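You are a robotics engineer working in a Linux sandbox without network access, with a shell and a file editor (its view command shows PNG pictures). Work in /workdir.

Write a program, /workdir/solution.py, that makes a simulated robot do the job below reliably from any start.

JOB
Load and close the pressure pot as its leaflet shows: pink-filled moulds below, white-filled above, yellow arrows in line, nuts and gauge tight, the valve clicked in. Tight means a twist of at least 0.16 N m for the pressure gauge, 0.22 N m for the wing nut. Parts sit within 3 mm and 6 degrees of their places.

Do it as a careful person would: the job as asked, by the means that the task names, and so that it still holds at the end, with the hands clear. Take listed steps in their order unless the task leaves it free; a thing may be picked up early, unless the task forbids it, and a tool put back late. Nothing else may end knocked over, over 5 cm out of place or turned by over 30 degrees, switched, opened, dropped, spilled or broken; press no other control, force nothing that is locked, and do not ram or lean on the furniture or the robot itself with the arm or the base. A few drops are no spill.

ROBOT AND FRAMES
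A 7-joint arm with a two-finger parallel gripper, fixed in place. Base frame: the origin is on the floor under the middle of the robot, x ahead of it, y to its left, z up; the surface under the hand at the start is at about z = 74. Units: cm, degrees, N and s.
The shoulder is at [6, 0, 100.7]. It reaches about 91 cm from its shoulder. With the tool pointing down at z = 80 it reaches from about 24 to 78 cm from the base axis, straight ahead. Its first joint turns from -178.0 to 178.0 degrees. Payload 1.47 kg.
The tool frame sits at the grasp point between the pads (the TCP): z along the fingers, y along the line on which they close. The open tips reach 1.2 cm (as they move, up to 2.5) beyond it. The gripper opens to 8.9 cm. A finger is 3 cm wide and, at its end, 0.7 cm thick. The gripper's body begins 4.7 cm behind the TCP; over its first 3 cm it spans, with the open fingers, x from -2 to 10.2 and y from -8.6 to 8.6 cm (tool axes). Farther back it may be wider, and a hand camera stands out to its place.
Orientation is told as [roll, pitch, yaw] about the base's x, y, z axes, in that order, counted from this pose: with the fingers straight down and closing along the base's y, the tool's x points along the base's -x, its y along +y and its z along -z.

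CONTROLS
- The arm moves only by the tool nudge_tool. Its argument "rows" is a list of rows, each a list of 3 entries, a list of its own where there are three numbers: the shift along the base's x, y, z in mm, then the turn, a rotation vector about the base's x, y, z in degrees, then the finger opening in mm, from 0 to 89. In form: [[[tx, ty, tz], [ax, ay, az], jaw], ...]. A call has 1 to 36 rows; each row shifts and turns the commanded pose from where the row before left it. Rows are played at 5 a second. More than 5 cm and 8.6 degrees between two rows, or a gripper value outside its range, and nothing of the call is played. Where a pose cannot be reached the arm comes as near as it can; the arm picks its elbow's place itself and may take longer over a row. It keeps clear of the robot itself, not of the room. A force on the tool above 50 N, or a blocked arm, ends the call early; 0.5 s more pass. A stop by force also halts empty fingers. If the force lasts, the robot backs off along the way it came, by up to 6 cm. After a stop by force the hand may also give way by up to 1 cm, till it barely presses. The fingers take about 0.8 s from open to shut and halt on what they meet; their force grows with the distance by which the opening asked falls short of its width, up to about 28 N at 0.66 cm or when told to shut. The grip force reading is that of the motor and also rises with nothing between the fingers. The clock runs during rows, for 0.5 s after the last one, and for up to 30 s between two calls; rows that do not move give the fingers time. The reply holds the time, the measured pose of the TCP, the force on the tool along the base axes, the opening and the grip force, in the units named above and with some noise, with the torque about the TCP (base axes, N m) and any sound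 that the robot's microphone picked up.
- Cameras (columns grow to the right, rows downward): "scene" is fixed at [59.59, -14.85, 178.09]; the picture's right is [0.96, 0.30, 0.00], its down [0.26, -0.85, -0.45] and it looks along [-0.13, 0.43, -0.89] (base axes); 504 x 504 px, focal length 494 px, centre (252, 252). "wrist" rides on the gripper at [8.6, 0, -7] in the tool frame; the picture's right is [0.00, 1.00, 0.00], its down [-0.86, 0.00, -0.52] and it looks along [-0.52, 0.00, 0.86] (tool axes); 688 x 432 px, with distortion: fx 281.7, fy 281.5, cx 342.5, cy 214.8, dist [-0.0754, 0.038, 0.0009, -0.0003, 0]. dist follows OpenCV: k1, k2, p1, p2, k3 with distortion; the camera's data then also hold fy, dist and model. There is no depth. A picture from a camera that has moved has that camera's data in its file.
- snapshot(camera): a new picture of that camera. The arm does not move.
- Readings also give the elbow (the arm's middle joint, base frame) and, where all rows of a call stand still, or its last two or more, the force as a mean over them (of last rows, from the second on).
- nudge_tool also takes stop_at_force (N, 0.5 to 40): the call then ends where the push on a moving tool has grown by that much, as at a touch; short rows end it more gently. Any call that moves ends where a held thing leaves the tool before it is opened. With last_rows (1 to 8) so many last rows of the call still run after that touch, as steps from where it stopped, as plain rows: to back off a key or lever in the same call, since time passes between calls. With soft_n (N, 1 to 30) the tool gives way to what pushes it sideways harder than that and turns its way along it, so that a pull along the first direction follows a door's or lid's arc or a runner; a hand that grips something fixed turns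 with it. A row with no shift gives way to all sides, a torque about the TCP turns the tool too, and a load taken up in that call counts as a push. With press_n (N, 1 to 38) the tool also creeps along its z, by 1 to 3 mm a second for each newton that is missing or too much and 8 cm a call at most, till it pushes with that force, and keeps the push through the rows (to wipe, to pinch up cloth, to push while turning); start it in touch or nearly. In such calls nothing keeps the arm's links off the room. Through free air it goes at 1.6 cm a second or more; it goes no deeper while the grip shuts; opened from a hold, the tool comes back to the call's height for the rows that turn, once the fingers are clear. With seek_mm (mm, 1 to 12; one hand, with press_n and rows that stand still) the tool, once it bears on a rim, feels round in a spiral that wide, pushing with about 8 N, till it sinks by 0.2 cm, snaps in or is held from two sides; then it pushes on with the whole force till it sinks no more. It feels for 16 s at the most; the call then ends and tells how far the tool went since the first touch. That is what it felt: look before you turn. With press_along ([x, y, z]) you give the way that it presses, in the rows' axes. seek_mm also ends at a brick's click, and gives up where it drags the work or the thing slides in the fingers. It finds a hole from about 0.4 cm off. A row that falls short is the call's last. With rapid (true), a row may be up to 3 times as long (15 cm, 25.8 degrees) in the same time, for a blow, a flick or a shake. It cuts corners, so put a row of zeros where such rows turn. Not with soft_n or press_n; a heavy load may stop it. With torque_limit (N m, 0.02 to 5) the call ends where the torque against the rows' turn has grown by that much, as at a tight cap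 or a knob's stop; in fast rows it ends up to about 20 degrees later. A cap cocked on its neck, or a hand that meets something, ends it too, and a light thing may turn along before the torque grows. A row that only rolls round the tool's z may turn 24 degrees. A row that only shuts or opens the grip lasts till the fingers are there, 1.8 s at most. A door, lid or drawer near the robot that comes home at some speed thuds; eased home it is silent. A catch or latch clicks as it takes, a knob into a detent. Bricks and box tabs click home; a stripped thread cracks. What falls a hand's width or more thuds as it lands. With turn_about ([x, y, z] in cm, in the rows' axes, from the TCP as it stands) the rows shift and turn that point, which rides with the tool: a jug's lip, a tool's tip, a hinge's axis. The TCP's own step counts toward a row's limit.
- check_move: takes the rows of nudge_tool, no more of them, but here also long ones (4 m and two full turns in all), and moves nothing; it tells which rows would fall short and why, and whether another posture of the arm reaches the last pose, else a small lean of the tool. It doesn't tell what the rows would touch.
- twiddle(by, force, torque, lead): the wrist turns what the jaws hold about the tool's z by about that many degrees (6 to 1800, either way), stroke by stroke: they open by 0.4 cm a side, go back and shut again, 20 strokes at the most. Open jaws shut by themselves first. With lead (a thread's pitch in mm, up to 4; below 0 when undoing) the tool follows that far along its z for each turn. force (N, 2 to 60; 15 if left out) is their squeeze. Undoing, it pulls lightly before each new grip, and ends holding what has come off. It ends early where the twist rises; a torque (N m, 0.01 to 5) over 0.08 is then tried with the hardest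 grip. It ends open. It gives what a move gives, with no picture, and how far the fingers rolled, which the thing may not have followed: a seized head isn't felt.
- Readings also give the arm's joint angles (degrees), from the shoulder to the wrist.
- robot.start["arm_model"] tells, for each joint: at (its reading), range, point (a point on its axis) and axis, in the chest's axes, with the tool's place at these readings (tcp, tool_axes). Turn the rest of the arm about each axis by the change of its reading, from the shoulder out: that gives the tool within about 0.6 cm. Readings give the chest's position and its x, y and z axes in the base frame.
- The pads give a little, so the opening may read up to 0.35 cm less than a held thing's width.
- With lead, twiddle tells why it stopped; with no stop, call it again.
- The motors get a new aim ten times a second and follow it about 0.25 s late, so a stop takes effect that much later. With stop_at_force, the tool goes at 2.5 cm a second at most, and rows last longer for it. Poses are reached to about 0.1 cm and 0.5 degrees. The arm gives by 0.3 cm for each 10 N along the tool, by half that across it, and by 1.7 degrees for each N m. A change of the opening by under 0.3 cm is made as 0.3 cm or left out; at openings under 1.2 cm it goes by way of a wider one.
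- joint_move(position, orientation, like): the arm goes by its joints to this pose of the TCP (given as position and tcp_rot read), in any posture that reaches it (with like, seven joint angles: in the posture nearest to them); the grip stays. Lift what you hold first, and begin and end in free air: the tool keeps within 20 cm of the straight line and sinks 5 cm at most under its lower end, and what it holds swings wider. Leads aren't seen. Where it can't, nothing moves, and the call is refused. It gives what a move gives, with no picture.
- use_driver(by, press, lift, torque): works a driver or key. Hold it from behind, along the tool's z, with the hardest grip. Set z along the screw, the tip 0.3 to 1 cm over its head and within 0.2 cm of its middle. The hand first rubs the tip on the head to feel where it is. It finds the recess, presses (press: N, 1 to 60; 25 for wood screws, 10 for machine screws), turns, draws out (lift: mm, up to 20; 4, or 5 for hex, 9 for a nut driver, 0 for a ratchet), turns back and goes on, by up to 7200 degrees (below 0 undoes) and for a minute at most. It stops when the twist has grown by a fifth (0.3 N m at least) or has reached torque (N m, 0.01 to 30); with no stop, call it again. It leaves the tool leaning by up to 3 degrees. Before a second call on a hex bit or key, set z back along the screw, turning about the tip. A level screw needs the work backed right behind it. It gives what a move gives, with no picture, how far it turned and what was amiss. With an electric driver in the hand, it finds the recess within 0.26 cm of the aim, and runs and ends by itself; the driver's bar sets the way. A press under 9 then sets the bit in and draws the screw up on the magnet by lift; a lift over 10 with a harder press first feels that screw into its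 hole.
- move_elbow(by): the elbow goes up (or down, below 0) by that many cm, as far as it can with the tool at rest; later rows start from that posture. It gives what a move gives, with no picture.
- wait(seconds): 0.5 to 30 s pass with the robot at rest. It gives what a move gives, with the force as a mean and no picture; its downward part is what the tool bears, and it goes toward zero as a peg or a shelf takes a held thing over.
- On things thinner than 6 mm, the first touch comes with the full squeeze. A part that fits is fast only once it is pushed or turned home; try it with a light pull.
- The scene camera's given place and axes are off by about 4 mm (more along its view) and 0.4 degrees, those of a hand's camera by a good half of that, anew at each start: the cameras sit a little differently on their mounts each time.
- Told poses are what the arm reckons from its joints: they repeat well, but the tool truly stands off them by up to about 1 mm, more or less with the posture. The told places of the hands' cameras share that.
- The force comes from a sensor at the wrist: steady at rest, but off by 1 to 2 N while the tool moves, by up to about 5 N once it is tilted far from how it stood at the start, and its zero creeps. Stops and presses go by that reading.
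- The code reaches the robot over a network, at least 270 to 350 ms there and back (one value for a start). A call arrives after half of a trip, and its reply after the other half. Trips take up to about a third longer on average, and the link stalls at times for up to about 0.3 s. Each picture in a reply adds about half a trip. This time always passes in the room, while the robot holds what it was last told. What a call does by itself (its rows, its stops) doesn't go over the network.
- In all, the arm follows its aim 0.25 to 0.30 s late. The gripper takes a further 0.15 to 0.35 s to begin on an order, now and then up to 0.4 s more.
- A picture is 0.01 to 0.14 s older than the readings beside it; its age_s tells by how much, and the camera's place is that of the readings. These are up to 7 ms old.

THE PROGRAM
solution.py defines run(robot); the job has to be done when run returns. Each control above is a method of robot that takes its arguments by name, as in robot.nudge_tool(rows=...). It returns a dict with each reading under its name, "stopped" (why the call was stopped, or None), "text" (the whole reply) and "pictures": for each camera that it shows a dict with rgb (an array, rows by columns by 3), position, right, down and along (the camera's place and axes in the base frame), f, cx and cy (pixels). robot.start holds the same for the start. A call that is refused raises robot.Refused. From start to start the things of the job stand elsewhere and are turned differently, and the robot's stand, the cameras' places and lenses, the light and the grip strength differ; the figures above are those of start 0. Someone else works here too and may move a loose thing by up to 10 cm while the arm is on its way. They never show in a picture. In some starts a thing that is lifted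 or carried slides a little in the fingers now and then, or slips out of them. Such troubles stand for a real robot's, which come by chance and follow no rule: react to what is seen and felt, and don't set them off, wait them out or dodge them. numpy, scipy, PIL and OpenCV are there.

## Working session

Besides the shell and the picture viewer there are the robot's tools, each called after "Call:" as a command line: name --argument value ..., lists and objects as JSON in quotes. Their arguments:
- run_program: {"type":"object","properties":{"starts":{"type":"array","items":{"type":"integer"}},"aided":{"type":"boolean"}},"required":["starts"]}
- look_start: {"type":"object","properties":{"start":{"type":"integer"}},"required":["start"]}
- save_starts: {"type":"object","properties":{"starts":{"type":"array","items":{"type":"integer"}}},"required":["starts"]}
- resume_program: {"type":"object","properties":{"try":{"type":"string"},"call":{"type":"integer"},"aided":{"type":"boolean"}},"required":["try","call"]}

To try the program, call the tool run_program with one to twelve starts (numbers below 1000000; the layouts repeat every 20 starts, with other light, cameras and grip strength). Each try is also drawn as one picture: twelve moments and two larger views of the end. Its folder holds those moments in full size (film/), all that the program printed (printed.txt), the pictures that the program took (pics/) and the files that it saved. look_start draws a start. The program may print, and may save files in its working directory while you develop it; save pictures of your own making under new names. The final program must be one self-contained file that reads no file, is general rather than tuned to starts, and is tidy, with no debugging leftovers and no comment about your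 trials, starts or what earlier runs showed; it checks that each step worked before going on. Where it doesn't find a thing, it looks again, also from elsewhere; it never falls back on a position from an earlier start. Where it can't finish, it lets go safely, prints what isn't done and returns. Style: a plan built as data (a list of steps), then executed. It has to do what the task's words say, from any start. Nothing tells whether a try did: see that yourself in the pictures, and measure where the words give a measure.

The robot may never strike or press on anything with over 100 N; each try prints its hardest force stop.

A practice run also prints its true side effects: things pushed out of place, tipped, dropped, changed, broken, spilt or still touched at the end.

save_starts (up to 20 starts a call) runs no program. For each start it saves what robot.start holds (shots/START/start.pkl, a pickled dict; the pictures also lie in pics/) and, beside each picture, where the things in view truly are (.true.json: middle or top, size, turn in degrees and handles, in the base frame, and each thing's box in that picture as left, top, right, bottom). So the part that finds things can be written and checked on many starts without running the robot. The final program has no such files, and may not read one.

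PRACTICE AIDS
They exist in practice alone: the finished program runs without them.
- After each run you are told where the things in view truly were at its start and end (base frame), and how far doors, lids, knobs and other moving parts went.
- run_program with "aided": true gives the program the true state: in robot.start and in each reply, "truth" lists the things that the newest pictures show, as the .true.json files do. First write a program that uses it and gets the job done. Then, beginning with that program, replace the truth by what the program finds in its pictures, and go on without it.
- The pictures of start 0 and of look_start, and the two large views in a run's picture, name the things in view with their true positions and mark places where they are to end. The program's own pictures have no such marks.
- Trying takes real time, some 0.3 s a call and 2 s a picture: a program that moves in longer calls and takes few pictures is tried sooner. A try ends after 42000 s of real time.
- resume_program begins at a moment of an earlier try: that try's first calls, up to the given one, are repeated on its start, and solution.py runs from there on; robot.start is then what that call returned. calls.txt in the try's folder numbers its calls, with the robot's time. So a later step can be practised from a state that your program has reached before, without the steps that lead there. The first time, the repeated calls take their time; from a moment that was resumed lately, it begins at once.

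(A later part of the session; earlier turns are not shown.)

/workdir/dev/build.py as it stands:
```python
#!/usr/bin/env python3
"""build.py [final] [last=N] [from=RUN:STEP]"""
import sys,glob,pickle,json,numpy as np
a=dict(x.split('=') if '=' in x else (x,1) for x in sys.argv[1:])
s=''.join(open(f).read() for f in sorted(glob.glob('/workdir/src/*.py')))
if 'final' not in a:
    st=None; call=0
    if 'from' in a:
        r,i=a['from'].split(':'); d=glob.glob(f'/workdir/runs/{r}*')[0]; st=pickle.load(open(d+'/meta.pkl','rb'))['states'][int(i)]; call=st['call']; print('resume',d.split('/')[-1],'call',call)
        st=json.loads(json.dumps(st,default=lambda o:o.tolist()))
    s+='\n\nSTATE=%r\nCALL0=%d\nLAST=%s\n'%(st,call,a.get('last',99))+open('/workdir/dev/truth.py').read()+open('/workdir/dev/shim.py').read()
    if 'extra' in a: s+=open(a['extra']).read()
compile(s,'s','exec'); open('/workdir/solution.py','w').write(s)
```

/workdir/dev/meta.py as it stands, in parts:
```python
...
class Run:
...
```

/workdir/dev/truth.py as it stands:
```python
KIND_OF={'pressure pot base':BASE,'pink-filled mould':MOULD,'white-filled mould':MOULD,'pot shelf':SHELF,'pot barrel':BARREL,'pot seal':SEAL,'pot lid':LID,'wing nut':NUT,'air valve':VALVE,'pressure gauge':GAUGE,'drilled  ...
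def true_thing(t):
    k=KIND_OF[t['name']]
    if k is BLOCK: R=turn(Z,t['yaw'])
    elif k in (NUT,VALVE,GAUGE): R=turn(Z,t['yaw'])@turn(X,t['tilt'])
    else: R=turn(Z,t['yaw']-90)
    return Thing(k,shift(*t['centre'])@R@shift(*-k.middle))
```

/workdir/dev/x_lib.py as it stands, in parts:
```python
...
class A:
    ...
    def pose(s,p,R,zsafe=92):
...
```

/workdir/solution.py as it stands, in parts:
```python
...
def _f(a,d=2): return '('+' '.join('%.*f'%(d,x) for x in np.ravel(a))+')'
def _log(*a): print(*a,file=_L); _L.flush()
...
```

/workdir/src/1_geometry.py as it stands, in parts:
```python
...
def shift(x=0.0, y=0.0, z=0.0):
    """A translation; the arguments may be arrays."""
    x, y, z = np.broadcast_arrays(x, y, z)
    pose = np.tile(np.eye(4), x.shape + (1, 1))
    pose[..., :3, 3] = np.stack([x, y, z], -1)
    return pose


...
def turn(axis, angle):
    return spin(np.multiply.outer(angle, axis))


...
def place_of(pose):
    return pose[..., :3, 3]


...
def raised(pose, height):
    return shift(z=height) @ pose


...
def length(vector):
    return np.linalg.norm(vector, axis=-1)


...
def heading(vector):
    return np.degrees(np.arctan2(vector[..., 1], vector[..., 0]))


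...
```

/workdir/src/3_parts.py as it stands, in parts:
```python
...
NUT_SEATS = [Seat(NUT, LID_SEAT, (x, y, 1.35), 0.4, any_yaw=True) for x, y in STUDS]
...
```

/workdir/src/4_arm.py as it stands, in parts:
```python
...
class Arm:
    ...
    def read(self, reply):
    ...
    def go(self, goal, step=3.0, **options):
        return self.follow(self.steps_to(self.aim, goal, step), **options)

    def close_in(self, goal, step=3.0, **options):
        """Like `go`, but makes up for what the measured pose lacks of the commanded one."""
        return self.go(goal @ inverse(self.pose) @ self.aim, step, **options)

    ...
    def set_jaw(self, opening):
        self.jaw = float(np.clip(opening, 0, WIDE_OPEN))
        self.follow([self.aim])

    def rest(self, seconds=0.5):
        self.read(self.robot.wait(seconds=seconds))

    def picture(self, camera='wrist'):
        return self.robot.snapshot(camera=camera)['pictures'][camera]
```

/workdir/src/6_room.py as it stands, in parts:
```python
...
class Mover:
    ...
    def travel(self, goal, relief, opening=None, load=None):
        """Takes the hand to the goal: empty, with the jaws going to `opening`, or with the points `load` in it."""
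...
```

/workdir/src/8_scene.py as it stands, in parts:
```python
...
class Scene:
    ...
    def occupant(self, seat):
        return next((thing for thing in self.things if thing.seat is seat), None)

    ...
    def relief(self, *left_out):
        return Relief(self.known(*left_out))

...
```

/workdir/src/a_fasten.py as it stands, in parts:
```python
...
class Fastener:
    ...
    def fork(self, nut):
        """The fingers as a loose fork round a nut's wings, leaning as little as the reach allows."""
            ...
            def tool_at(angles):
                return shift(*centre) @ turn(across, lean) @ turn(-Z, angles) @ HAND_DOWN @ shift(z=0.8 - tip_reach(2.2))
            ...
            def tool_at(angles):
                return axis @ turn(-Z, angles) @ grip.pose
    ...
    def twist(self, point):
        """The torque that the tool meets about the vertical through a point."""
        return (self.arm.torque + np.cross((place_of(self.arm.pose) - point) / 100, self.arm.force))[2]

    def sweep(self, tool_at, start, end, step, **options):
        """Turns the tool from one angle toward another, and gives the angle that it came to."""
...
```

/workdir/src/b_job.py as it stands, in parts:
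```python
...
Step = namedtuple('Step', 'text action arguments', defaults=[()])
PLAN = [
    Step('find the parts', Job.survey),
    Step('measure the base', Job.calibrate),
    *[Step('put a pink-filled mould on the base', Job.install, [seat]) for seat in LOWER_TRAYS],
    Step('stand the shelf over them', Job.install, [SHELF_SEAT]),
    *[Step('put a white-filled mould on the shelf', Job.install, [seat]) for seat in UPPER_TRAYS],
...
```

```bash
cd /workdir; ls runs; for r in runs/01[1-4]*; do echo $r; wc -l $r/printed.txt $r/calls.txt | head -2; done; cat <<'E' | dev/v
exec(open('/workdir/dev/meta.py').read())
R=Run('017_start9')
for n in range(858,868):
    o=R.M['calls'][n][2]; print(n,o['tcp_rot'],o['ft_force'],o['ft_torque'],o['grip_width'],o['gripper_force'],o['joint angles'][6])
E
```

```text
002_start18
003_start0
004_start0
005_start0
006_start0
007_start0
008_start0
009_start0
010_start0
011_start0
012_start0
013_start13
014_start1
014_start11
014_start17
014_start18
014_start2
014_start3
014_start4
014_start5
014_start7
014_start8
014_start9
015_start0
016_start0
016_start7
017_start0
017_start13
017_start7
017_start9
runs/011_start0
  13 runs/011_start0/printed.txt
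 335 runs/011_start0/calls.txt
runs/012_start0
   0 runs/012_start0/printed.txt
 382 runs/012_start0/calls.txt
runs/013_start13
   0 runs/013_start13/printed.txt
  62 runs/013_start13/calls.txt
runs/014_start1
   0 runs/014_start1/printed.txt
  64 runs/014_start1/calls.txt
runs/014_start11
   0 runs/014_start11/printed.txt
  62 runs/014_start11/calls.txt
runs/014_start17
   0 runs/014_start17/printed.txt
  62 runs/014_start17/calls.txt
runs/014_start18
   0 runs/014_start18/printed.txt
  63 runs/014_start18/calls.txt
runs/014_start2
   0 runs/014_start2/printed.txt
  62 runs/014_start2/calls.txt
runs/014_start3
   0 runs/014_start3/printed.txt
  62 runs/014_start3/calls.txt
runs/014_start4
   0 runs/014_start4/printed.txt
  61 runs/014_start4/calls.txt
runs/014_start5
   0 runs/014_start5/printed.txt
  62 runs/014_start5/calls.txt
runs/014_start7
   0 runs/014_start7/printed.txt
  61 runs/014_start7/calls.txt
runs/014_start8
   0 runs/014_start8/printed.txt
  62 runs/014_start8/calls.txt
runs/014_start9
   0 runs/014_start9/printed.txt
  64 runs/014_start9/calls.txt
858 [0.0, 0.0, -36.1] [-0.5, -0.1, -0.2] [0.01, -0.05, 0.0] 2.21 0.0 -103.4
859 [0.3, 0.2, -104.3] [-0.6, 0.1, -0.2] [-0.04, -0.06, 0.01] 2.81 0.5 -37.3
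860 [0.2, 0.1, -108.2] [-0.4, 0.0, -0.2] [-0.01, -0.03, 0.01] 2.24 0.2 -33.6
861 [0.2, 0.2, -112.6] [-0.3, -0.1, -0.3] [0.01, -0.03, 0.01] 2.81 1.1 -29.3
862 [0.1, 0.0, -116.7] [0.2, -0.3, -0.2] [0.02, -0.09, 0.07] 2.24 1.9 -25.3
863 [0.2, 0.1, -120.0] [-0.7, 0.0, -0.2] [0.0, -0.08, 0.0] 3.12 0.1 -22.1
864 [0.3, 0.1, -123.7] [2.3, 2.4, -0.2] [0.07, -0.14, 0.26] 2.08 10.4 -18.2
865 [-0.1, -0.1, -125.2] [3.7, 3.3, -2.4] [0.06, -0.13, 0.16] 2.31 4.0 -17.1
866 [-0.2, -0.1, -127.6] [-0.2, -0.2, -0.4] [0.02, -0.01, 0.01] 2.91 1.3 -15.1
867 [-0.3, -0.1, -131.7] [0.6, 0.2, -0.1] [0.02, -0.04, 0.11] 2.31 4.0 -11.3
```

```bash
cd /workdir; ls runs/012_start0 runs/011_start0; cat runs/011_start0/printed.txt | cut -c1-220; ls runs/012_start0/*.txt; grep -n -i "twid\|torque" runs/012_start0/log.txt 2>/dev/null | cut -c1-260 | tail -40
```

```text
runs/011_start0:
calls.txt
film
film.png
log.txt
pics
printed.txt
solution.py
v_held.pkl
v_pre.pkl

runs/012_start0:
calls.txt
film
film.png
g_held.pkl
g_in.pkl
g_on.pkl
g_over.pkl
g_pre.pkl
log.txt
pics
printed.txt
solution.py
v_in.pkl
v_on.pkl
v_over.pkl
Traceback (most recent call last):
  File "solution.py", line 132, in run
    a.travel(p2+Z*1,R2,98); a.snap('v_over'); a.tr('valve')
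    ~~~~~~~~^^^^^^^^^^^^^^
  File "solution.py", line 50, in travel
    assert e[0]<.1 and abs(q[0,6])<172,(q,e)
           ^^^^^^^^^^^^^^^^^^^^^^^^^^^
AssertionError: (array([[  53.95365026,   11.21866704,    0.        ,  114.13584806,
          -4.04431664,   22.73024612, -173.77183445]]), array([3.35737569e-14]))
runs/012_start0/calls.txt
runs/012_start0/log.txt
runs/012_start0/printed.txt
36:43 twiddle 719.8 [50.72,45.37,90.14]  F[-0.1,0.4,-0.4] T[-0.06,-0.02,0.0] w6.04/0.0 ['fingers rolled: 970.0','strokes: 6']
39:45 twiddle 748.3 [50.77,45.46,90.47]  F[0.1,0.0,0.4] T[-0.05,0.02,0.0] w0.0/22.5 ['fingers rolled: 84.0','strokes: 2','stopped: the grip shut on nothing']
```

```bash
cd /workdir; for r in 008 009 010 011; do echo == $r; grep -n -i "twid" runs/${r}_start0/log.txt runs/${r}_start0/printed.txt 2>/dev/null | cut -c1-260 | sed 's/runs[^:]*://' | tail -14; done; sed -n 28,45p runs/012_start0/log.txt | cut -c1-200
```

```text
== 008
== 009
== 010
16:18 twiddle 449.8 [48.84,39.17,86.68]  F[0.0,-0.1,0.1] T[0.02,0.0,0.0] w4.33/0.0 ['fingers rolled: 720.0','strokes: 5']
== 011
pressure gauge [50.6, 45.7, 87.0] -86.0 1
35 go 637.2 [50.87,45.42,90.39] e[0.05,-0.06,1.73] 0.22 F[0.7,-0.7,0.6] T[-0.06,0.0,0.0] w4.07/28.3 ["stopped in row 6: the force on the tool changed by as much as was asked; the commanded pose now li
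pressure gauge [50.7, 45.6, 86.6] -86.0 2
37 raw 648.4 [50.85,45.23,90.29]  F[0.0,-1.4,0.6] T[0.0,-0.06,-0.01] w4.07/27.4 ['the tool went since the first touch: [-0.03,-0.21,-0.06]','stopped in row 3: it sank and bears again,or is held from t
pressure gauge [50.7, 45.5, 86.5] -87.0 2
40 go 650.2 [50.88,45.24,90.28] e[0.03,0.01,-0.01] 0.66 F[-1.0,-2.0,-0.5] T[0.17,-0.36,-0.03] w4.07/27.1 
41 grip 651.6 [50.84,45.29,90.26]  F[0.1,0.3,0.1] T[-0.06,0.0,0.0] w5.17/0.0 
pressure gauge [50.7, 45.5, 86.5] -86.0 2
43 twiddle 719.8 [50.72,45.37,90.14]  F[-0.1,0.4,-0.4] T[-0.06,-0.02,0.0] w6.04/0.0 ['fingers rolled: 970.0','strokes: 6']
[0.6, 0.0, 65.1] 155.3
pressure gauge [50.7, 45.4, 86.2] 23.0 2
45 twiddle 748.3 [50.77,45.46,90.47]  F[0.1,0.0,0.4] T[-0.05,0.02,0.0] w0.0/22.5 ['fingers rolled: 84.0','strokes: 2','stopped: the grip shut on nothing']
[-0.4, -0.6, 143.5] 81.8
pressure gauge [50.7, 45.4, 86.2] -72.0 2
```

```bash
cd /workdir; sed -n 12,200p runs/010_start0/log.txt | cut -c1-170 | awk 'NR<12 || (NR>30)' | head -90; tail -45 runs/010_start0/solution.py
```

```text
13 go 387.6 [49.16,39.44,86.87] e[0.0,0.0,-0.2] 0.10 F[-2.9,-0.4,0.0] T[-0.05,-0.03,0.01] w1.52/27.8 ["stopped in row 2: the force on the tool changed by as much as was a
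14 grip 389.3 [49.28,39.38,86.88]  F[0.3,0.0,0.3] T[0.0,0.03,0.0] w5.02/0.0 
[('wing nut', [48.8, 39.2, 85.4], -123.0, 0), ('wing nut', [72.8, 27.5, 74.8], 137.0, 90), ('wing nut', [60.5, 3.6, 74.8], 104.0, 90), ('wing nut', [77.7, 22.8, 74.8], 2.
16 go 390.7 [49.1,39.06,86.84] e[0.17,-0.09,-0.03] 0.50 F[0.3,0.0,0.1] T[0.0,0.03,0.01] w5.05/0.1 
18 twiddle 449.8 [48.84,39.17,86.68]  F[0.0,-0.1,0.1] T[0.02,0.0,0.0] w4.33/0.0 ['fingers rolled: 720.0','strokes: 5']
[0.6, -0.4, 31.8] 175.6
[('wing nut', [48.8, 39.2, 85.2], 13.0, 0), ('wing nut', [72.8, 27.5, 74.8], 137.0, 90), ('wing nut', [60.5, 3.6, 74.8], 104.0, 90), ('wing nut', [77.7, 22.8, 74.8], 2.0,
def dirs(a):
    a=np.radians(a); return np.array([np.cos(a),np.sin(a),0]),np.array([-np.sin(a),np.cos(a),0])
Z=np.array([0,0,1.])
class Kin:
    def __init__(s,start):
        m=start['arm_model']; C=np.array(start['chest axes']).T; c=np.array(start['chest position'])
        s.at=np.array(m['at']); s.lim=np.array(m['range'])
        s.pt=np.array(m['point'])@C.T+c; ax=np.array(m['axis'])@C.T; s.ax=ax/np.linalg.norm(ax,axis=1)[:,None]
        s.tcp=C@m['tcp']+c; s.R=Rot.from_matrix(C@np.array(m['tool_axes']).T).as_matrix()
    def fk(s,q):
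        q=np.atleast_2d(q); n=len(q); R=np.tile(np.eye(3),(n,1,1)); t=np.zeros((n,3)); P=[];Ax=[]
        for i in range(7):
            P.append(R@s.pt[i]+t); Ax.append(R@s.ax[i])
            Ri=Rot.from_rotvec(np.radians(q[:,i]-s.at[i])[:,None]*s.ax[i]).as_matrix()
            t=t+np.einsum('nij,nj->ni',R,s.pt[i]-Ri@s.pt[i]); R=R@Ri
        return R@s.tcp+t,R@s.R,np.stack(P,1),np.stack(Ax,1)
    def ik(s,p,R,it=60):
        p=np.atleast_2d(p); R=R.reshape(-1,3,3); n=len(p)
        w=p-R[:,:,2]*24.7-s.pt[0]; az=np.degrees(np.arctan2(w[:,1],w[:,0]))
        q=np.tile([0,20,0,80,0,60,0.],(n,1)); q[:,0]=az
        _,R1,_,_=s.fk(q); 
        sw=np.cross(R[:,:,2],R1[:,:,2]); an=np.arccos(np.clip((R[:,:,2]*R1[:,:,2]).sum(1),-1,1))
        x=Rot.from_rotvec(sw/np.maximum(np.linalg.norm(sw,axis=1),1e-9)[:,None]*an[:,None]).apply(R[:,:,0])
        q[:,6]=np.degrees(np.arctan2((x*R1[:,:,1]).sum(1),(x*R1[:,:,0]).sum(1)))
        for k in range(it):
            t,Rt,P,Ax=s.fk(q)
            e=np.hstack([p-t,20*Rot.from_matrix(R@Rt.transpose(0,2,1)).as_rotvec()])
            J=np.concatenate([np.cross(Ax,t[:,None]-P),20*Ax],2).transpose(0,2,1); J[:,:,2]=0
            d=np.einsum('nji,nj->ni',J,np.linalg.solve(J@J.transpose(0,2,1)+np.eye(6)*1.0,e[...,None])[...,0])
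            d=np.degrees(d); d*=np.minimum(1,20/np.maximum(np.abs(d).max(1),1e-9))[:,None]
            q+=d; q[:,6]=(q[:,6]+180)%360-180; q[:,3]=np.maximum(q[:,3],-3)
        return q,np.linalg.norm(e,axis=1)
def run(robot):
    a=A(robot); a.jaw=0
    B=np.array([47.43,48.75,74]); by=45.5; bx,bY=dirs(by); off=np.array([.05,-.1,0])
    a.go(a.cp+Z*.5); a.go(a.cp+[-.3,-.12,0]); a.down(1.2); a.tr('nut')
    a.raw([[[0,0,0],[0,0,0],0]]*3,press_n=6,seek_mm=3); a.tr('nut'); a.snap('n1')
    st=B-5.8*bx-7.8*bY
    d=np.r_[(st-a.p)[:2],0]; a.say(d)
    a.raw([[[0,0,0],[0,0,8],0]]*15,press_n=4,turn_about=d.tolist()); a.tr('nut')
    d=np.r_[(st-a.p)[:2],0]
    a.raw([[[0,0,0],[0,0,-8],0]]*30,press_n=4,turn_about=d.tolist()); a.tr('nut'); a.snap('n2')
    a.go(a.cp+Z*.2,step=.05,stop_at_force=4)
    a.grip(50); a.tr('nut'); a.go(np.r_[st[:2],a.cp[2]]); a.snap('n3')
    a.call('twiddle',by=720,force=15,torque=.3,lead=1.25); a.tr('nut'); a.snap('n4')
```

```bash
cd /workdir; cut -c1-150 runs/011_start0/log.txt | grep -v "^\[" | awk 'NR>0' | grep -n "" | sed -n '1,200p' | awk -F: '{print}' | grep -i "raw\|grip" | tail -42; grep -n "def run" -A32 runs/011_start0/solution.py | cut -c1-220
```

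```text
7:7 grip 467.2 [48.76,39.17,87.02]  F[0.2,2.6,-0.1] T[0.04,0.01,0.01] w1.6/27.8 
8:8 raw 470.8 [48.91,39.21,87.0]  F[1.6,3.6,-0.2] T[-0.05,-0.11,0.03] w1.6/27.8 
9:9 raw 474.2 [48.81,39.07,86.97]  F[0.1,0.0,-0.1] T[-0.01,0.02,0.0] w4.79/0.1 
10:10 grip 476.4 [48.78,39.18,86.99]  F[-0.2,2.8,-0.2] T[0.02,-0.03,0.0] w1.6/27.8 
11:11 raw 479.8 [48.91,39.2,86.94]  F[1.7,3.3,0.1] T[-0.01,-0.04,0.02] w1.6/28.3 
12:12 raw 483.6 [48.8,39.09,86.9]  F[0.0,-0.1,0.1] T[0.01,0.0,0.0] w4.79/0.0 
13:13 grip 485.5 [48.76,39.16,86.92]  F[-0.1,2.5,-0.1] T[0.07,0.01,0.0] w1.6/27.8 
14:14 raw 489.1 [48.93,39.2,86.85]  F[2.3,4.0,-0.2] T[0.14,-0.01,0.03] w1.6/27.8 
15:15 raw 492.5 [48.84,39.04,86.83]  F[0.1,0.1,0.0] T[-0.03,0.01,-0.01] w4.79/0.0 
16:16 grip 494.1 [48.79,39.19,86.82]  F[0.1,3.0,-0.1] T[0.03,0.0,0.01] w1.6/27.6 
17:17 raw 497.8 [48.88,39.18,86.79]  F[3.0,4.8,0.0] T[-0.05,-0.11,0.03] w1.6/28.0 
18:18 raw 501.6 [48.84,39.03,86.77]  F[0.2,0.2,0.0] T[-0.04,0.02,0.0] w4.79/0.0 
19:19 grip 503.8 [48.8,39.18,86.79]  F[0.4,2.7,-0.1] T[0.02,0.02,0.02] w1.6/27.7 
20:20 raw 507.1 [48.87,39.21,86.73]  F[2.6,4.4,-0.1] T[0.01,-0.04,0.03] w1.6/28.0 
21:21 raw 510.9 [48.8,39.04,86.71]  F[0.2,0.2,-0.2] T[-0.03,0.02,0.0] w4.79/0.1 
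22:22 grip 513.1 [48.8,39.18,86.72]  F[0.0,2.9,0.0] T[0.0,-0.04,0.01] w1.6/27.7 
23:23 raw 516.4 [48.93,39.22,86.64]  F[2.7,4.2,0.1] T[0.0,-0.06,0.02] w1.6/28.1 
24:24 raw 520.2 [48.82,39.05,86.67]  F[0.0,0.2,0.0] T[-0.03,0.0,0.0] w4.79/0.1 
25:25 grip 521.9 [48.76,39.16,86.66]  F[0.1,3.0,-0.1] T[-0.03,-0.03,0.01] w1.6/27.8 
26:26 raw 525.3 [48.91,39.23,86.59]  F[2.9,3.9,-0.2] T[0.0,-0.03,0.02] w1.6/28.0 
27:27 raw 528.9 [48.84,39.05,86.65]  F[0.1,0.0,-0.1] T[-0.01,0.0,0.0] w4.79/0.1 
28:28 grip 530.6 [48.83,39.2,86.62]  F[0.3,2.7,0.1] T[0.04,0.0,0.0] w1.6/28.2 
29:29 raw 536.2 [48.72,39.15,86.58]  F[-3.1,1.0,0.5] T[0.0,-0.06,0.11] w1.52/28.2 
30:30 raw 539.6 [48.82,39.1,86.52]  F[0.2,0.2,0.0] T[-0.04,0.02,0.0] w4.83/0.1 
31:31 grip 541.4 [48.79,39.16,86.57]  F[0.3,2.7,0.0] T[0.04,0.0,-0.01] w1.52/27.8 
32:32 raw 542.9 [48.79,39.19,86.56]  F[-0.7,1.3,0.2] T[-0.01,-0.05,-0.05] w1.52/28.1 ['stopped in row 3: the torque grew by the amount asked; the command
33:34 raw 544.8 [48.79,39.19,86.56]  F[-0.1,0.4,0.1] T[-0.07,-0.03,0.05] w1.52/27.9 
34:35 raw 546.2 [48.79,39.2,86.56]  F[-0.1,0.3,0.0] T[-0.08,-0.03,0.05] w1.52/27.7 
35:36 raw 547.6 [48.79,39.2,86.55]  F[0.1,0.6,0.1] T[-0.05,0.02,0.05] w1.52/28.2 
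36:37 raw 549.0 [48.79,39.2,86.55]  F[0.3,0.3,-0.1] T[-0.03,-0.01,0.04] w1.52/27.9 
37:38 raw 550.4 [48.79,39.21,86.55]  F[0.2,-0.2,-0.2] T[0.03,-0.01,0.05] w1.52/27.9 
38:39 raw 551.9 [48.8,39.21,86.55]  F[0.1,-0.1,-0.2] T[0.03,-0.01,0.06] w1.52/27.9 
39:40 raw 553.3 [48.8,39.21,86.55]  F[0.2,0.7,-0.3] T[-0.07,0.02,0.05] w1.52/28.2 
40:41 raw 554.9 [48.81,39.24,86.54]  F[0.1,0.3,-0.3] T[0.0,-0.02,0.05] w1.52/28.3 
41:42 raw 556.3 [48.81,39.24,86.54]  F[0.3,0.1,-0.1] T[-0.02,-0.01,0.06] w1.52/28.3 
42:43 raw 557.7 [48.82,39.23,86.54]  F[1.0,-0.5,-0.1] T[-0.01,-0.01,0.47] w1.52/28.2 
43:45 grip 559.5 [48.81,39.23,86.54]  F[0.3,0.2,-0.1] T[-0.04,0.04,0.0] w4.83/0.0 
47:48 grip 562.8 [48.78,39.2,91.56]  F[0.1,0.3,-0.1] T[-0.05,0.01,0.0] w4.03/0.2 
51:53 grip 573.4 [74.98,38.72,76.97]  F[-0.2,-0.3,1.2] T[0.08,-0.13,-0.12] w2.17/28.3 
109:def run(robot):
110-    a=A(robot); a.jaw=50
111-    B=np.array([47.43,48.75,74]); by=45.5; bx,bY=dirs(by); off=np.array([.05,-.1,0])
112-    st=np.array([48.87,39.1,0])
113-    a.go(a.cp+Z*3); R=ori(13+180+180); a.go(st+Z*90,ori(113)); a.go(st+Z*90,ori(193)); a.go(st+Z*90,ori(283));a.go(st+Z*90,ori(373)); a.say(a.q); a.go(st+Z*87.0)
114-    roll=lambda d,n,j:[[[0,0,0],[0,0,d],j]]*n
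115-    for k in range(14):
116-        a.grip(0); o=a.raw(roll(-15,12,0),torque_limit=.12)
117-        if o['stopped']: break
118-        a.raw(roll(0,1,48)+roll(22.5,8,48)+[[[0,0,-.6],[0,0,0],48]])
119-    a.tr('nut','lid')
120-    for k in range(25):
121-        o=a.raw(roll(-3,1,0)+roll(0,2,0))
122-        if abs(o['ft_torque'][2])>.45: break
123-    a.say(a.o['tcp_rot']); a.tr('nut','lid'); a.grip(48); a.go(a.cp+Z*5); a.tr('nut','lid')
124-    # valve
125-    n=dirs(-109)[0]; c=np.array([75.55,40.6,75.1]); con=c+n*1.15
126-    th=np.radians(58); tz=-(np.sin(th)*n+np.cos(th)*Z); tx=-np.cos(th)*n+np.sin(th)*Z; R=np.c_[tx,np.cross(tz,tx),tz]
127-    p=con+tz*(.9-2.5)+tx*(1.5-.5)
128-    a.say(a.K.ik(p,R)); a.grip(40)
129-    a.travel(p+Z*1.5-tz*2,R,92); a.snap('v_pre'); a.go(p); a.grip(0); a.go(p+Z*2-tz*3); a.snap('v_held'); a.tr('valve')
130-    Q=Rot.from_rotvec(np.cross(n,Z)*np.pi/2).as_matrix(); Q=Rz(160)@Q; R2=Q@R; p2=B+4.6*bY+Z*(11+3.1)+Q@(p-con)
131-    a.say(a.K.ik(p2,R2))
132-    a.travel(p2+Z*1,R2,98); a.snap('v_over'); a.tr('valve')
```

```bash
cd /workdir; cat > dev/x_tight.py <<'E'

def _nut_truth(job,nut):
    job.arm.picture()
    c=[t for t in _S['truth'] if t['name']=='wing nut']
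    t=min(c,key=lambda t:length(np.array(t['centre'])-nut.middle)); l=[t for t in _S['truth'] if 'lid' in t['name']]
    return 'nut z%.1f yaw%.0f'%(t['centre'][2],t['yaw'])+(' lid %s %s'%(l[0]['centre'],l[0].get('tilt')) if l else '')
def _tighten(job,seats):
    arm,f=job.arm,job.fastener; nuts=[job.scene.occupant(s) for s in seats]; done=set()
    for rnd in range(7):
      for i,nut in enumerate(nuts):
        if i in done: continue
        w=f.fork(nut); axis=place_of(nut.pose)
        latest=w.last-45; a=latest-(latest+heading(nut.pose[:3,0]))%180
        f.mover.travel(raised(w.tool_at(a),3.2),job.scene.relief(),opening=5.0)
        arm.close_in(raised(w.tool_at(a),2.5)); arm.close_in(w.tool_at(a),.4,stop_at_force=8)
        off=place_of(arm.aim-w.tool_at(a)); ta=lambda x: shift(*off)@w.tool_at(x)
        _log('X nut',i,'round',rnd,'angle %.0f last %.0f'%(a,w.last),_nut_truth(job,nut))
        total=0
        while total<175 and i not in done:
            idle=f.twist(axis); arm.set_jaw(0); a0=a; end=min(w.last,a+180-total)
            try:
              while a<end:
                b=min(a+30,end); a=f.sweep(ta,a,b,3,torque_limit=.12)
                _log('X  a%.0f T%.2f w%.2f F%s %s'%(a-a0,f.twist(axis)-idle,arm.width,_f(arm.force,1),'STOP' if a<b else ''))
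                if a<b:
                    _log('X  ',_nut_truth(job,nut))
                    for k in range(30):
                        a=f.sweep(ta,a,a+1.9,3); T=f.twist(axis)-idle
                        _log('X   a%.0f T%.2f w%.2f g%.0f F%s'%(a-a0,T,arm.width,0,_f(arm.force,1)),_nut_truth(job,nut))
                        if T>.36: done.add(i); break
                    if i in done:
                        for k in range(2): arm.rest(1); _log('X   rest T%.2f'%(f.twist(axis)-idle))
                        break
            except Trouble: pass
            total+=a-a0; nut.pose=nut.pose@turn(-Z,a-a0); f.turned[nut]+=a-a0
            arm.set_jaw(5); _log('X  open; turned %.0f'%f.turned[nut],_nut_truth(job,nut))
            if total<175 and i not in done: a=f.sweep(ta,a,a-180,21)
        arm.go(raised(arm.aim,3.0),1.0)
PLAN[19]=Step('x',_tighten,[NUT_SEATS])
E
python3 dev/build.py from=017_start9:19 last=19 extra=dev/x_tight.py
```

```text
resume 017_start9 call 792
```

Call:
resume_program --try "017_start9" --call 792 --aided true

```text
start 9: the program ran to its end; ended at 2084 s after 306 calls; force stops 0; side effects: none; picture: runs/018_start9/film.png
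truly, at the start (base frame, cm): pressure pot base middle [46.3, 39.2, 79.4], turned -45.0 degrees; pot shelf middle [21.1, 44.1, 76.9], turned -45.0 degrees; pink-filled mould middle [27.8, 28.2, 74.8], turned 145.0 degrees; pink-filled mould middle [40.7, 25.2, 74.8], turned -49.0 degrees; white-filled mould middle [33.2, 19.8, 74.8], turned 47.0 degrees; white-filled mould middle [33.6, 32.4, 74.8], turned -42.0 degrees; pot barrel middle [34.7, 55.2, 77.7], turned 50.0 degrees; pot seal middle [5.8, 65.4, 74.5], turned -26.0 degrees; pot lid middle [50.5, 11.1, 75.4], turned -45.0 degrees; pressure gauge middle [66.0, 32.0, 75.8], turned 135.0 degrees; air valve middle [49.9, 52.3, 75.1], turned 171.0 degrees; wing nut middle [68.7, 16.3, 74.8], turned -24.0 degrees; wing nut middle [78.5, 12.9, 74.8], turned -77.0 degrees; wing nut middle [62.7, -3.7, 74.8], turned 61.0 degrees; wing nut middle [84.7, 30.3, 74.8], turned -8.0 degrees
truly, at the end (base frame, cm): pressure pot base middle [46.2, 39.2, 79.4], turned -45.0 degrees; pot shelf middle [46.7, 39.6, 78.7], turned -45.0 degrees; pink-filled mould middle [44.4, 37.3, 76.6], turned 135.0 degrees; pot barrel middle [46.8, 39.7, 78.9], turned -9.0 degrees; pot seal middle [46.7, 39.7, 82.5], turned -160.0 degrees; pot lid middle [46.7, 39.6, 84.5], turned -45.0 degrees; pressure gauge middle [66.0, 32.0, 75.8], turned 135.0 degrees; air valve middle [17.9, 52.1, 75.1], turned 71.0 degrees; wing nut middle [48.1, 30.0, 84.8], turned -95.0 degrees; wing nut middle [56.3, 38.2, 84.8], turned 80.0 degrees; wing nut middle [37.1, 41.0, 84.8], turned -67.0 degrees; wing nut middle [45.3, 49.2, 84.8], turned 105.0 degrees; drilled block middle [61.2, 25.8, 74.9], turned -45.0 degrees; pressure pot leaflet middle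 [68.8, 53.3, 87.3], turned -44.0 degrees
Stopped: dev stop. Not done: put the valve in its port; press the valv []
```

```bash
cd /workdir; grep "^X" runs/018_start9/log.txt | sed -E 's/^X +//; s/ lid \[[^]]*\] / t/; s/ g0//; s/nut z/z/; s/-0\.0/0/g; s/0\.0 /0 /g' | cut -c1-90 | awk '{printf "%s | ", $0; if (NR%2==0) print ""}'
```

```text
nut 0 round 0 angle 521 last 605 z84.9 yaw-158 t0 | a30 T0.04 w1.61 F(0.2 -3.0 0.1)  | 
a60 T0.04 w1.61 F(0.3 -2.8 0.1)  | a84 T0.04 w1.61 F(-0.1 -2.9 0.4)  | 
open; turned 1984 z84.9 yaw118 t0 | a30 T0.01 w1.61 F(-0.4 0.1 0.0)  | 
a60 T0.03 w1.61 F(2.3 1.5 0.0)  | a90 T0.03 w1.61 F(3.3 0.6 -0.1)  | 
a96 T0.04 w1.61 F(3.3 0.7 0.0)  | open; turned 2080 z84.8 yaw23 t0 | 
nut 1 round 0 angle 520 last 595 z84.9 yaw21 t0 | a30 T0.04 w1.61 F(-0.4 -2.7 0.2)  | 
a60 T0.04 w1.61 F(-0.3 -2.8 -0.1)  | a75 T0.04 w1.61 F(0.3 -2.9 0.1)  | 
open; turned 1975 z84.9 yaw-54 t0 | a30 T0.05 w1.61 F(2.4 2.4 -0.1)  | 
a60 T0.02 w1.61 F(3.6 2.8 -0.2)  | a90 T0.03 w1.61 F(3.7 1.6 -0.1)  | 
a105 T0.03 w1.61 F(3.9 0.4 -0.1)  | open; turned 2080 z84.8 yaw-158 t0 | 
nut 2 round 0 angle 536 last 605 z84.9 yaw2 t0 | a30 T0.02 w1.61 F(-0.4 -3.1 0.1)  | 
a60 T0.03 w1.61 F(0.1 -3.0 -0.1)  | a69 T01 w1.61 F(0.3 -3.0 0.1)  | 
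open; turned 1969 z84.9 yaw-67 t0 | a30 T0.04 w1.61 F(2.8 1.5 -0.2)  | 
a60 T0.03 w1.61 F(3.1 0.5 -0.2)  | a90 T0.04 w1.61 F(2.9 0.4 -0.3)  | 
a111 T0.04 w1.61 F(2.6 -1.4 -0.3)  | open; turned 2080 z84.8 yaw-178 t0 | 
nut 3 round 0 angle 508 last 595 z84.9 yaw-146 t0 | a30 T0.03 w1.61 F(0.1 -3.1 0.3)  | 
a60 T0.03 w1.61 F(0.4 -3.2 0.4)  | a87 T0.00 w1.61 F(0.1 -0.6 -0.3)  | 
open; turned 1987 z84.9 yaw127 t0 | a30 T0.01 w1.61 F(-0.5 -0.3 -0.3)  | 
a60 T0.02 w1.61 F(-0.6 -0.2 -0.1)  | a90 T0.02 w1.61 F(-0.7 -0.2 -0.2)  | 
a93 T0.01 w1.61 F(-0.4 -0.3 -0.1)  | open; turned 2080 z84.8 yaw34 t0 | 
nut 0 round 1 angle 521 last 605 z84.8 yaw23 t0 | a30 T0.05 w1.61 F(0.2 -2.7 0.0)  | 
a60 T0.04 w1.61 F(-0.1 -2.6 0.2)  | a84 T0.05 w1.61 F(-2.1 -4.2 1.2)  | 
open; turned 2164 z84.8 yaw-61 t0 | a9 T02 w1.61 F(-0.8 -0.6 -0.2) STOP | 
z84.8 yaw-68 t0 | a11 T0.02 w1.61 F(-1.8 -2.2 0.7) z84.8 yaw-69 t0 | 
a12 T0.08 w1.56 F(-3.7 -1.9 1.3) z84.8 yaw-69 t0 | a14 T0.08 w1.56 F(-3.8 -1.6 0.9) z84.8 yaw-69 t0 | 
a16 T0.08 w1.56 F(-3.6 -1.7 0.7) z84.8 yaw-69 t0 | a18 T0.06 w1.56 F(-3.6 -1.6 0.7) z84.8 yaw-69 t0 | 
a20 T0.02 w1.51 F(-3.2 -1.5 0.5) z84.8 yaw-69 t0 | a22 T01 w1.51 F(-3.2 -1.5 0.2) z84.8 yaw-69 t0 | 
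a24 T0.11 w1.51 F(-3.6 -2.2 0.6) z84.8 yaw-70 t0 | a26 T0.10 w1.51 F(-3.0 -1.9 0.6) z84.8 yaw-71 t0 | 
a28 T0.11 w1.51 F(-3.6 -2.1 0.5) z84.8 yaw-73 t0 | a30 T0.13 w1.51 F(-4.0 -2.1 0.6) z84.8 yaw-75 t0 | 
a31 T0.16 w1.51 F(-4.1 -2.0 0.5) z84.8 yaw-77 t0 | a33 T0.14 w1.51 F(-4.1 -1.9 0.5) z84.8 yaw-79 t0 | 
a35 T0.16 w1.51 F(-3.5 -1.7 0.6) z84.8 yaw-80 t0 | a37 T0.21 w1.51 F(-4.2 -2.3 0.6) z84.8 yaw-82 t0 | 
a39 T0.18 w1.51 F(-3.9 -2.5 0.4) z84.8 yaw-84 t0 | a41 T0.24 w1.51 F(-3.5 -2.2 -0.1) z84.8 yaw-86 t0 | 
a43 T0.26 w1.51 F(-4.0 -2.8 0.5) z84.8 yaw-87 t0 | a45 T0.33 w1.51 F(-4.0 -2.7 0.4) z84.8 yaw-89 t0 | 
a47 T0.35 w1.51 F(-4.6 -2.8 1.1) z84.8 yaw-91 t0 | a49 T0.28 w1.51 F(-4.3 -2.1 0.6) z84.8 yaw-93 t0 | 
a50 T0.41 w1.51 F(-1.6 -0.5 -0.1) z84.8 yaw-94 t0 | rest T0.23 | 
rest T0.11 | open; turned 2215 z84.8 yaw-95 t0 | 
nut 1 round 1 angle 520 last 595 z84.8 yaw-158 t0 | a30 T0.07 w1.61 F(-0.7 -2.9 0.2)  | 
a60 T0.10 w1.51 F(-0.8 -0.9 -0.3)  | a75 T0.12 w1.51 F(-0.7 -0.7 0.0)  | 
open; turned 2155 z84.8 yaw144 t0 | a3 T0.03 w1.51 F(-0.6 -0.1 -0.2) STOP | 
z84.8 yaw141 t0 | a5 T0.19 w1.51 F(-0.7 -0.8 0.1) z84.8 yaw140 t0 | 
a7 T0.19 w1.51 F(0.1 0.8 -0.3) z84.8 yaw138 t0 | a9 T0.09 w1.51 F(-0.4 -0.7 -0.2) z84.8 yaw136 t0 | 
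a10 T0.16 w1.51 F(-1.1 -1.0 0.1) z84.8 yaw134 t0 | a12 T0.21 w1.51 F(-0.6 -0.7 0.0) z84.8 yaw133 t0 | 
a14 T0.13 w1.51 F(-0.1 0.1 -0.4) z84.8 yaw131 t0 | a16 T0.24 w1.51 F(-0.5 -0.5 -0.3) z84.8 yaw129 t0 | 
a18 T0.25 w1.51 F(-0.6 -0.3 -0.2) z84.8 yaw127 t0 | a20 T0.19 w1.51 F(-0.5 -1.1 0.3) z84.8 yaw125 t0 | 
a22 T0.25 w1.51 F(-0.5 -0.3 -0.4) z84.8 yaw123 t0 | a24 T0.22 w1.51 F(-0.9 -0.4 -0.2) z84.8 yaw121 t0 | 
a26 T0.17 w1.51 F(-0.3 -0.6 -0.1) z84.8 yaw120 t0 | a28 T0.20 w1.51 F(-0.3 -0.6 -0.2) z84.8 yaw118 t0 | 
a29 T0.34 w1.51 F(-0.6 -0.3 -0.3) z84.8 yaw116 t0 | a31 T0.21 w1.51 F(-0.2 -0.6 -0.2) z84.8 yaw114 t0 | 
a33 T0.28 w1.51 F(-0.3 -0.4 -0.5) z84.8 yaw113 t0 | a35 T0.35 w1.51 F(0.3 1.2 -0.5) z84.8 yaw111 t0 | 
a37 T0.36 w1.51 F(-1.0 -1.3 -0.5) z84.8 yaw109 t0 | a39 T0.25 w1.51 F(-1.0 -0.6 -0.3) z84.8 yaw107 t0 | 
a41 T0.43 w1.51 F(-0.2 0.7 -3.4) z84.8 yaw105 t0 | rest T0.21 | 
rest T0.34 | open; turned 2196 z84.8 yaw105 t0 | 
nut 2 round 1 angle 536 last 605 z84.8 yaw-178 t0 | a30 T0.03 w1.61 F(-0.6 -2.9 -0.2)  | 
a60 T0.03 w1.61 F(-0.2 -2.7 -0.1)  | a69 T0.03 w1.61 F(-0.7 -2.9 0.2)  | 
open; turned 2149 z84.8 yaw112 t0 | a18 T-0.10 w1.61 F(-0.6 0.2 -0.4) STOP | 
z84.8 yaw93 t0 | a20 T0.15 w1.61 F(-0.6 -0.1 -0.5) z84.8 yaw93 t0 | 
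a22 T0.11 w1.61 F(-0.2 0.3 -0.4) z84.8 yaw93 t0 | a23 T0.10 w1.61 F(-0.3 0.3 -0.4) z84.8 yaw93 t0 | 
a25 T0.10 w1.61 F(-0.9 -0.3 -0.4) z84.8 yaw93 t0 | a27 T0.10 w1.61 F(-0.9 -0.6 -0.3) z84.8 yaw93 t0 | 
a29 T0.07 w1.61 F(-0.7 -0.2 -0.4) z84.8 yaw93 t0 | a31 T0.08 w1.56 F(-0.7 -0.1 -0.3) z84.8 yaw93 t0 | 
a33 T0.05 w1.56 F(-1.0 -0.3 -0.3) z84.8 yaw93 t0 | a35 T0.04 w1.56 F(-0.8 -0.3 -0.1) z84.8 yaw93 t0 | 
a37 T0.01 w1.56 F(0.1 0.2 -0.4) z84.8 yaw93 t0 | a39 T0.00 w1.51 F(-0.1 0.1 -0.5) z84.8 yaw93 t0 | 
a41 T00 w1.51 F(-0.4 -0.3 -0.4) z84.8 yaw93 t0 | a42 T0.15 w1.51 F(-0.6 -0.6 -0.3) z84.8 yaw92 t0 | 
a44 T0.19 w1.51 F(-0.7 -0.1 -0.4) z84.8 yaw91 t0 | a46 T0.19 w1.51 F(-1.0 -0.6 -0.5) z84.8 yaw89 t0 | 
a48 T0.21 w1.51 F(-0.8 -0.8 -0.5) z84.8 yaw87 t0 | a50 T0.29 w1.51 F(-0.9 -0.8 0.1) z84.8 yaw86 t0 | 
a52 T0.26 w1.51 F(-1.5 -1.5 0.4) z84.8 yaw84 t0 | a54 T0.28 w1.51 F(-1.5 -1.5 0.6) z84.8 yaw82 t0 | 
a56 T0.37 w1.51 F(-1.4 -1.1 0.2) z84.8 yaw80 t0 | rest T0.28 | 
rest T0.21 | open; turned 2205 z84.8 yaw80 t0 | 
nut 3 round 1 angle 508 last 595 z84.8 yaw34 t0 | a30 T0.04 w1.61 F(-0.2 -3.2 -0.1)  | 
a60 T0.02 w1.61 F(-0.6 -0.4 -0.6)  | a87 T0.09 w1.61 F(-0.6 -0.1 -0.5)  | 
open; turned 2167 z84.8 yaw-51 t0 | a15 T03 w1.51 F(-0.8 -0.5 -0.3) STOP | 
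z84.8 yaw-51 t0 | a17 T0.07 w1.51 F(-0.4 -0.7 -0.6) z84.8 yaw-53 t0 | 
a19 T0.12 w1.51 F(-0.3 -0.2 -0.5) z84.8 yaw-55 t0 | a21 T0.15 w1.51 F(-0.4 -0.4 -0.6) z84.8 yaw-56 t0 | 
a23 T0.26 w1.51 F(1.6 1.3 -0.5) z84.8 yaw-58 t0 | a25 T0.22 w1.51 F(0.1 -0.8 -0.3) z84.8 yaw-60 t0 | 
a27 T0.16 w1.51 F(1.8 0.4 -0.6) z84.8 yaw-61 t0 | a29 T0.19 w1.51 F(2.6 0.7 -0.6) z84.8 yaw-63 t0 | 
a30 T0.33 w1.51 F(2.5 0.4 -0.6) z84.8 yaw-65 t0 | a32 T0.38 w1.51 F(2.1 0.9 -0.7) z84.8 yaw-66 t0 | 
rest T0.15 | rest T0.23 | 
open; turned 2199 z84.8 yaw-67 t0 | 
```

```bash
cd /workdir; for r in 017_start0 017_start7 017_start9 017_start13; do echo == $r; dev/lg $r 2 18 | grep "inspect\|= confirm\|= lower" | sed -E 's/  fit#[0-9]+ inspect //; s/\[[^]]*\] //; s/ d\(.*//; s/ = confirm//; s/ = lower/L/' | tr '\n' ' ' | sed 's/) L/)\nL/g'; echo; done
```

```text
== 017_start0
L .08 mould s0.88 n356  (.05 -.04 .03)(-2.7 2.5 -.1)
L .11 mould s0.74 n356  (-.02 -.07 .03)(-2.7 2.3 .2)
L .11 shelf s0.79 n923  (.04 -.01 .04)(-.2 .2 .3)
L .06 mould s0.91 n356  (0 -.02 .01)(-3.2 2.2 0)
L -.02 mould s0.89 n356  (0 -.02 .04)(-3.4 2.4 .2)
L .08 barrel s0.74 n370  (.03 -.04 .03)(.6 -.1 0)
L .05 seal s0.94 n576  (.15 -.01 -.12)(-.6 .3 0)
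L .09 lid s0.95 n716  (.04 .08 -.01)(-.2 -.1 0)
L .01 L .23 L .22 L .54 L .66 L -.50 
== 017_start7
L .06 mould s0.82 n356  (-.10 -.10 .07)(-1.4 -2.2 .3)
L .08 mould s0.80 n356  (-.12 -.03 .08)(-1.7 -2.1 -.1)
L .10 shelf s0.71 n924  (-.07 -.03 .06)(.1 -.1 0)
L .10 mould s0.91 n356  (0 -.01 .04)(-.1 -.3 -1.0)
L .07 mould s0.92 n356  (-.01 -.03 .03)(.2 -.1 -.3)
L .05 barrel s0.61 n337  (.05 .06 .06)(-1.4 -.9 0)
L .06 seal s1.00 n576  (.04 -.06 -.03)(-.1 .1 0)
L .12 lid s0.93 n716  (.05 .05 .03)(-.2 0 .2)
L .06 L .23 L .28 L .35 L .18 L .30 L .28 L .27 L .18 L .22 L .29 L .35 
== 017_start9
L .01 mould s0.76 n356  (-.06 -.06 .01)(-2.5 2.4 0)
L .09 mould s0.90 n356  (0 .01 .07)(-1.8 .8 .2)
L .07 shelf s0.77 n922  (0 .07 .03)(-.1 .2 -.1)
L -.00 mould s0.86 n356  (-.08 .03 -.01)(-2.9 2.7 .4)
L .03 mould s0.87 n356  (.02 -.03 0)(-2.5 2.3 0)
L .04 L .06 barrel s0.74 n376  (.11 .08 .01)(.7 .3 0)
L -.02 seal s0.94 n576  (.01 .07 -.10)(-.2 .4 0)
L -.01 lid s0.91 n716  (-.01 .03 .03)(0 .1 -.1)
L -.00 L .05 nut s0.72 n441  (-.07 -.04 -.03)(-.6 3.8 0)
L .04 L -.01 L .01 L .14 L .01 nut s0.89 n443  (.02 .02 .01)(-2.1 .8 0)
L .17 L .03 nut s0.85 n447  (.06 -.01 .04)(-.1 .1 0)
L .00 L -.00 L .08 L .12 nut s0.87 n441  (-.01 -.02 .04)(0 1.8 0) 
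== 017_start13
L .00 L .06 mould s0.78 n356  (-.03 -.03 0)(-2.2 2.5 .2)
L .04 mould s0.92 n356  (-.01 -.02 .02)(-3.1 3.0 .1)
L .09 shelf s0.80 n923  (.01 .09 .05)(-.1 .1 .2)
L -.03 mould s0.99 n356  (-.04 -.06 .04)(-2.6 2.0 .5)
L -.01 mould s0.88 n356  (-.01 -.03 -.02)(-2.3 2.5 .3)
L .04 barrel s0.73 n373  (.04 .06 .02)(.1 -.3 0)
L .01 seal s1.00 n576  (-.04 .07 -.06)(-.2 0 0)
L .13 lid s0.94 n716  (.04 .02 .05)(-.1 0 -.2)
L -.04 L .10 L .07 nut s0.82 n442  (-.04 -.03 -.02)(.1 2.7 0)
L -.00 L .16 L .57 L .23 nut s0.78 n450  (-.09 -.01 .08)(-4.6 3.1 0) 
```

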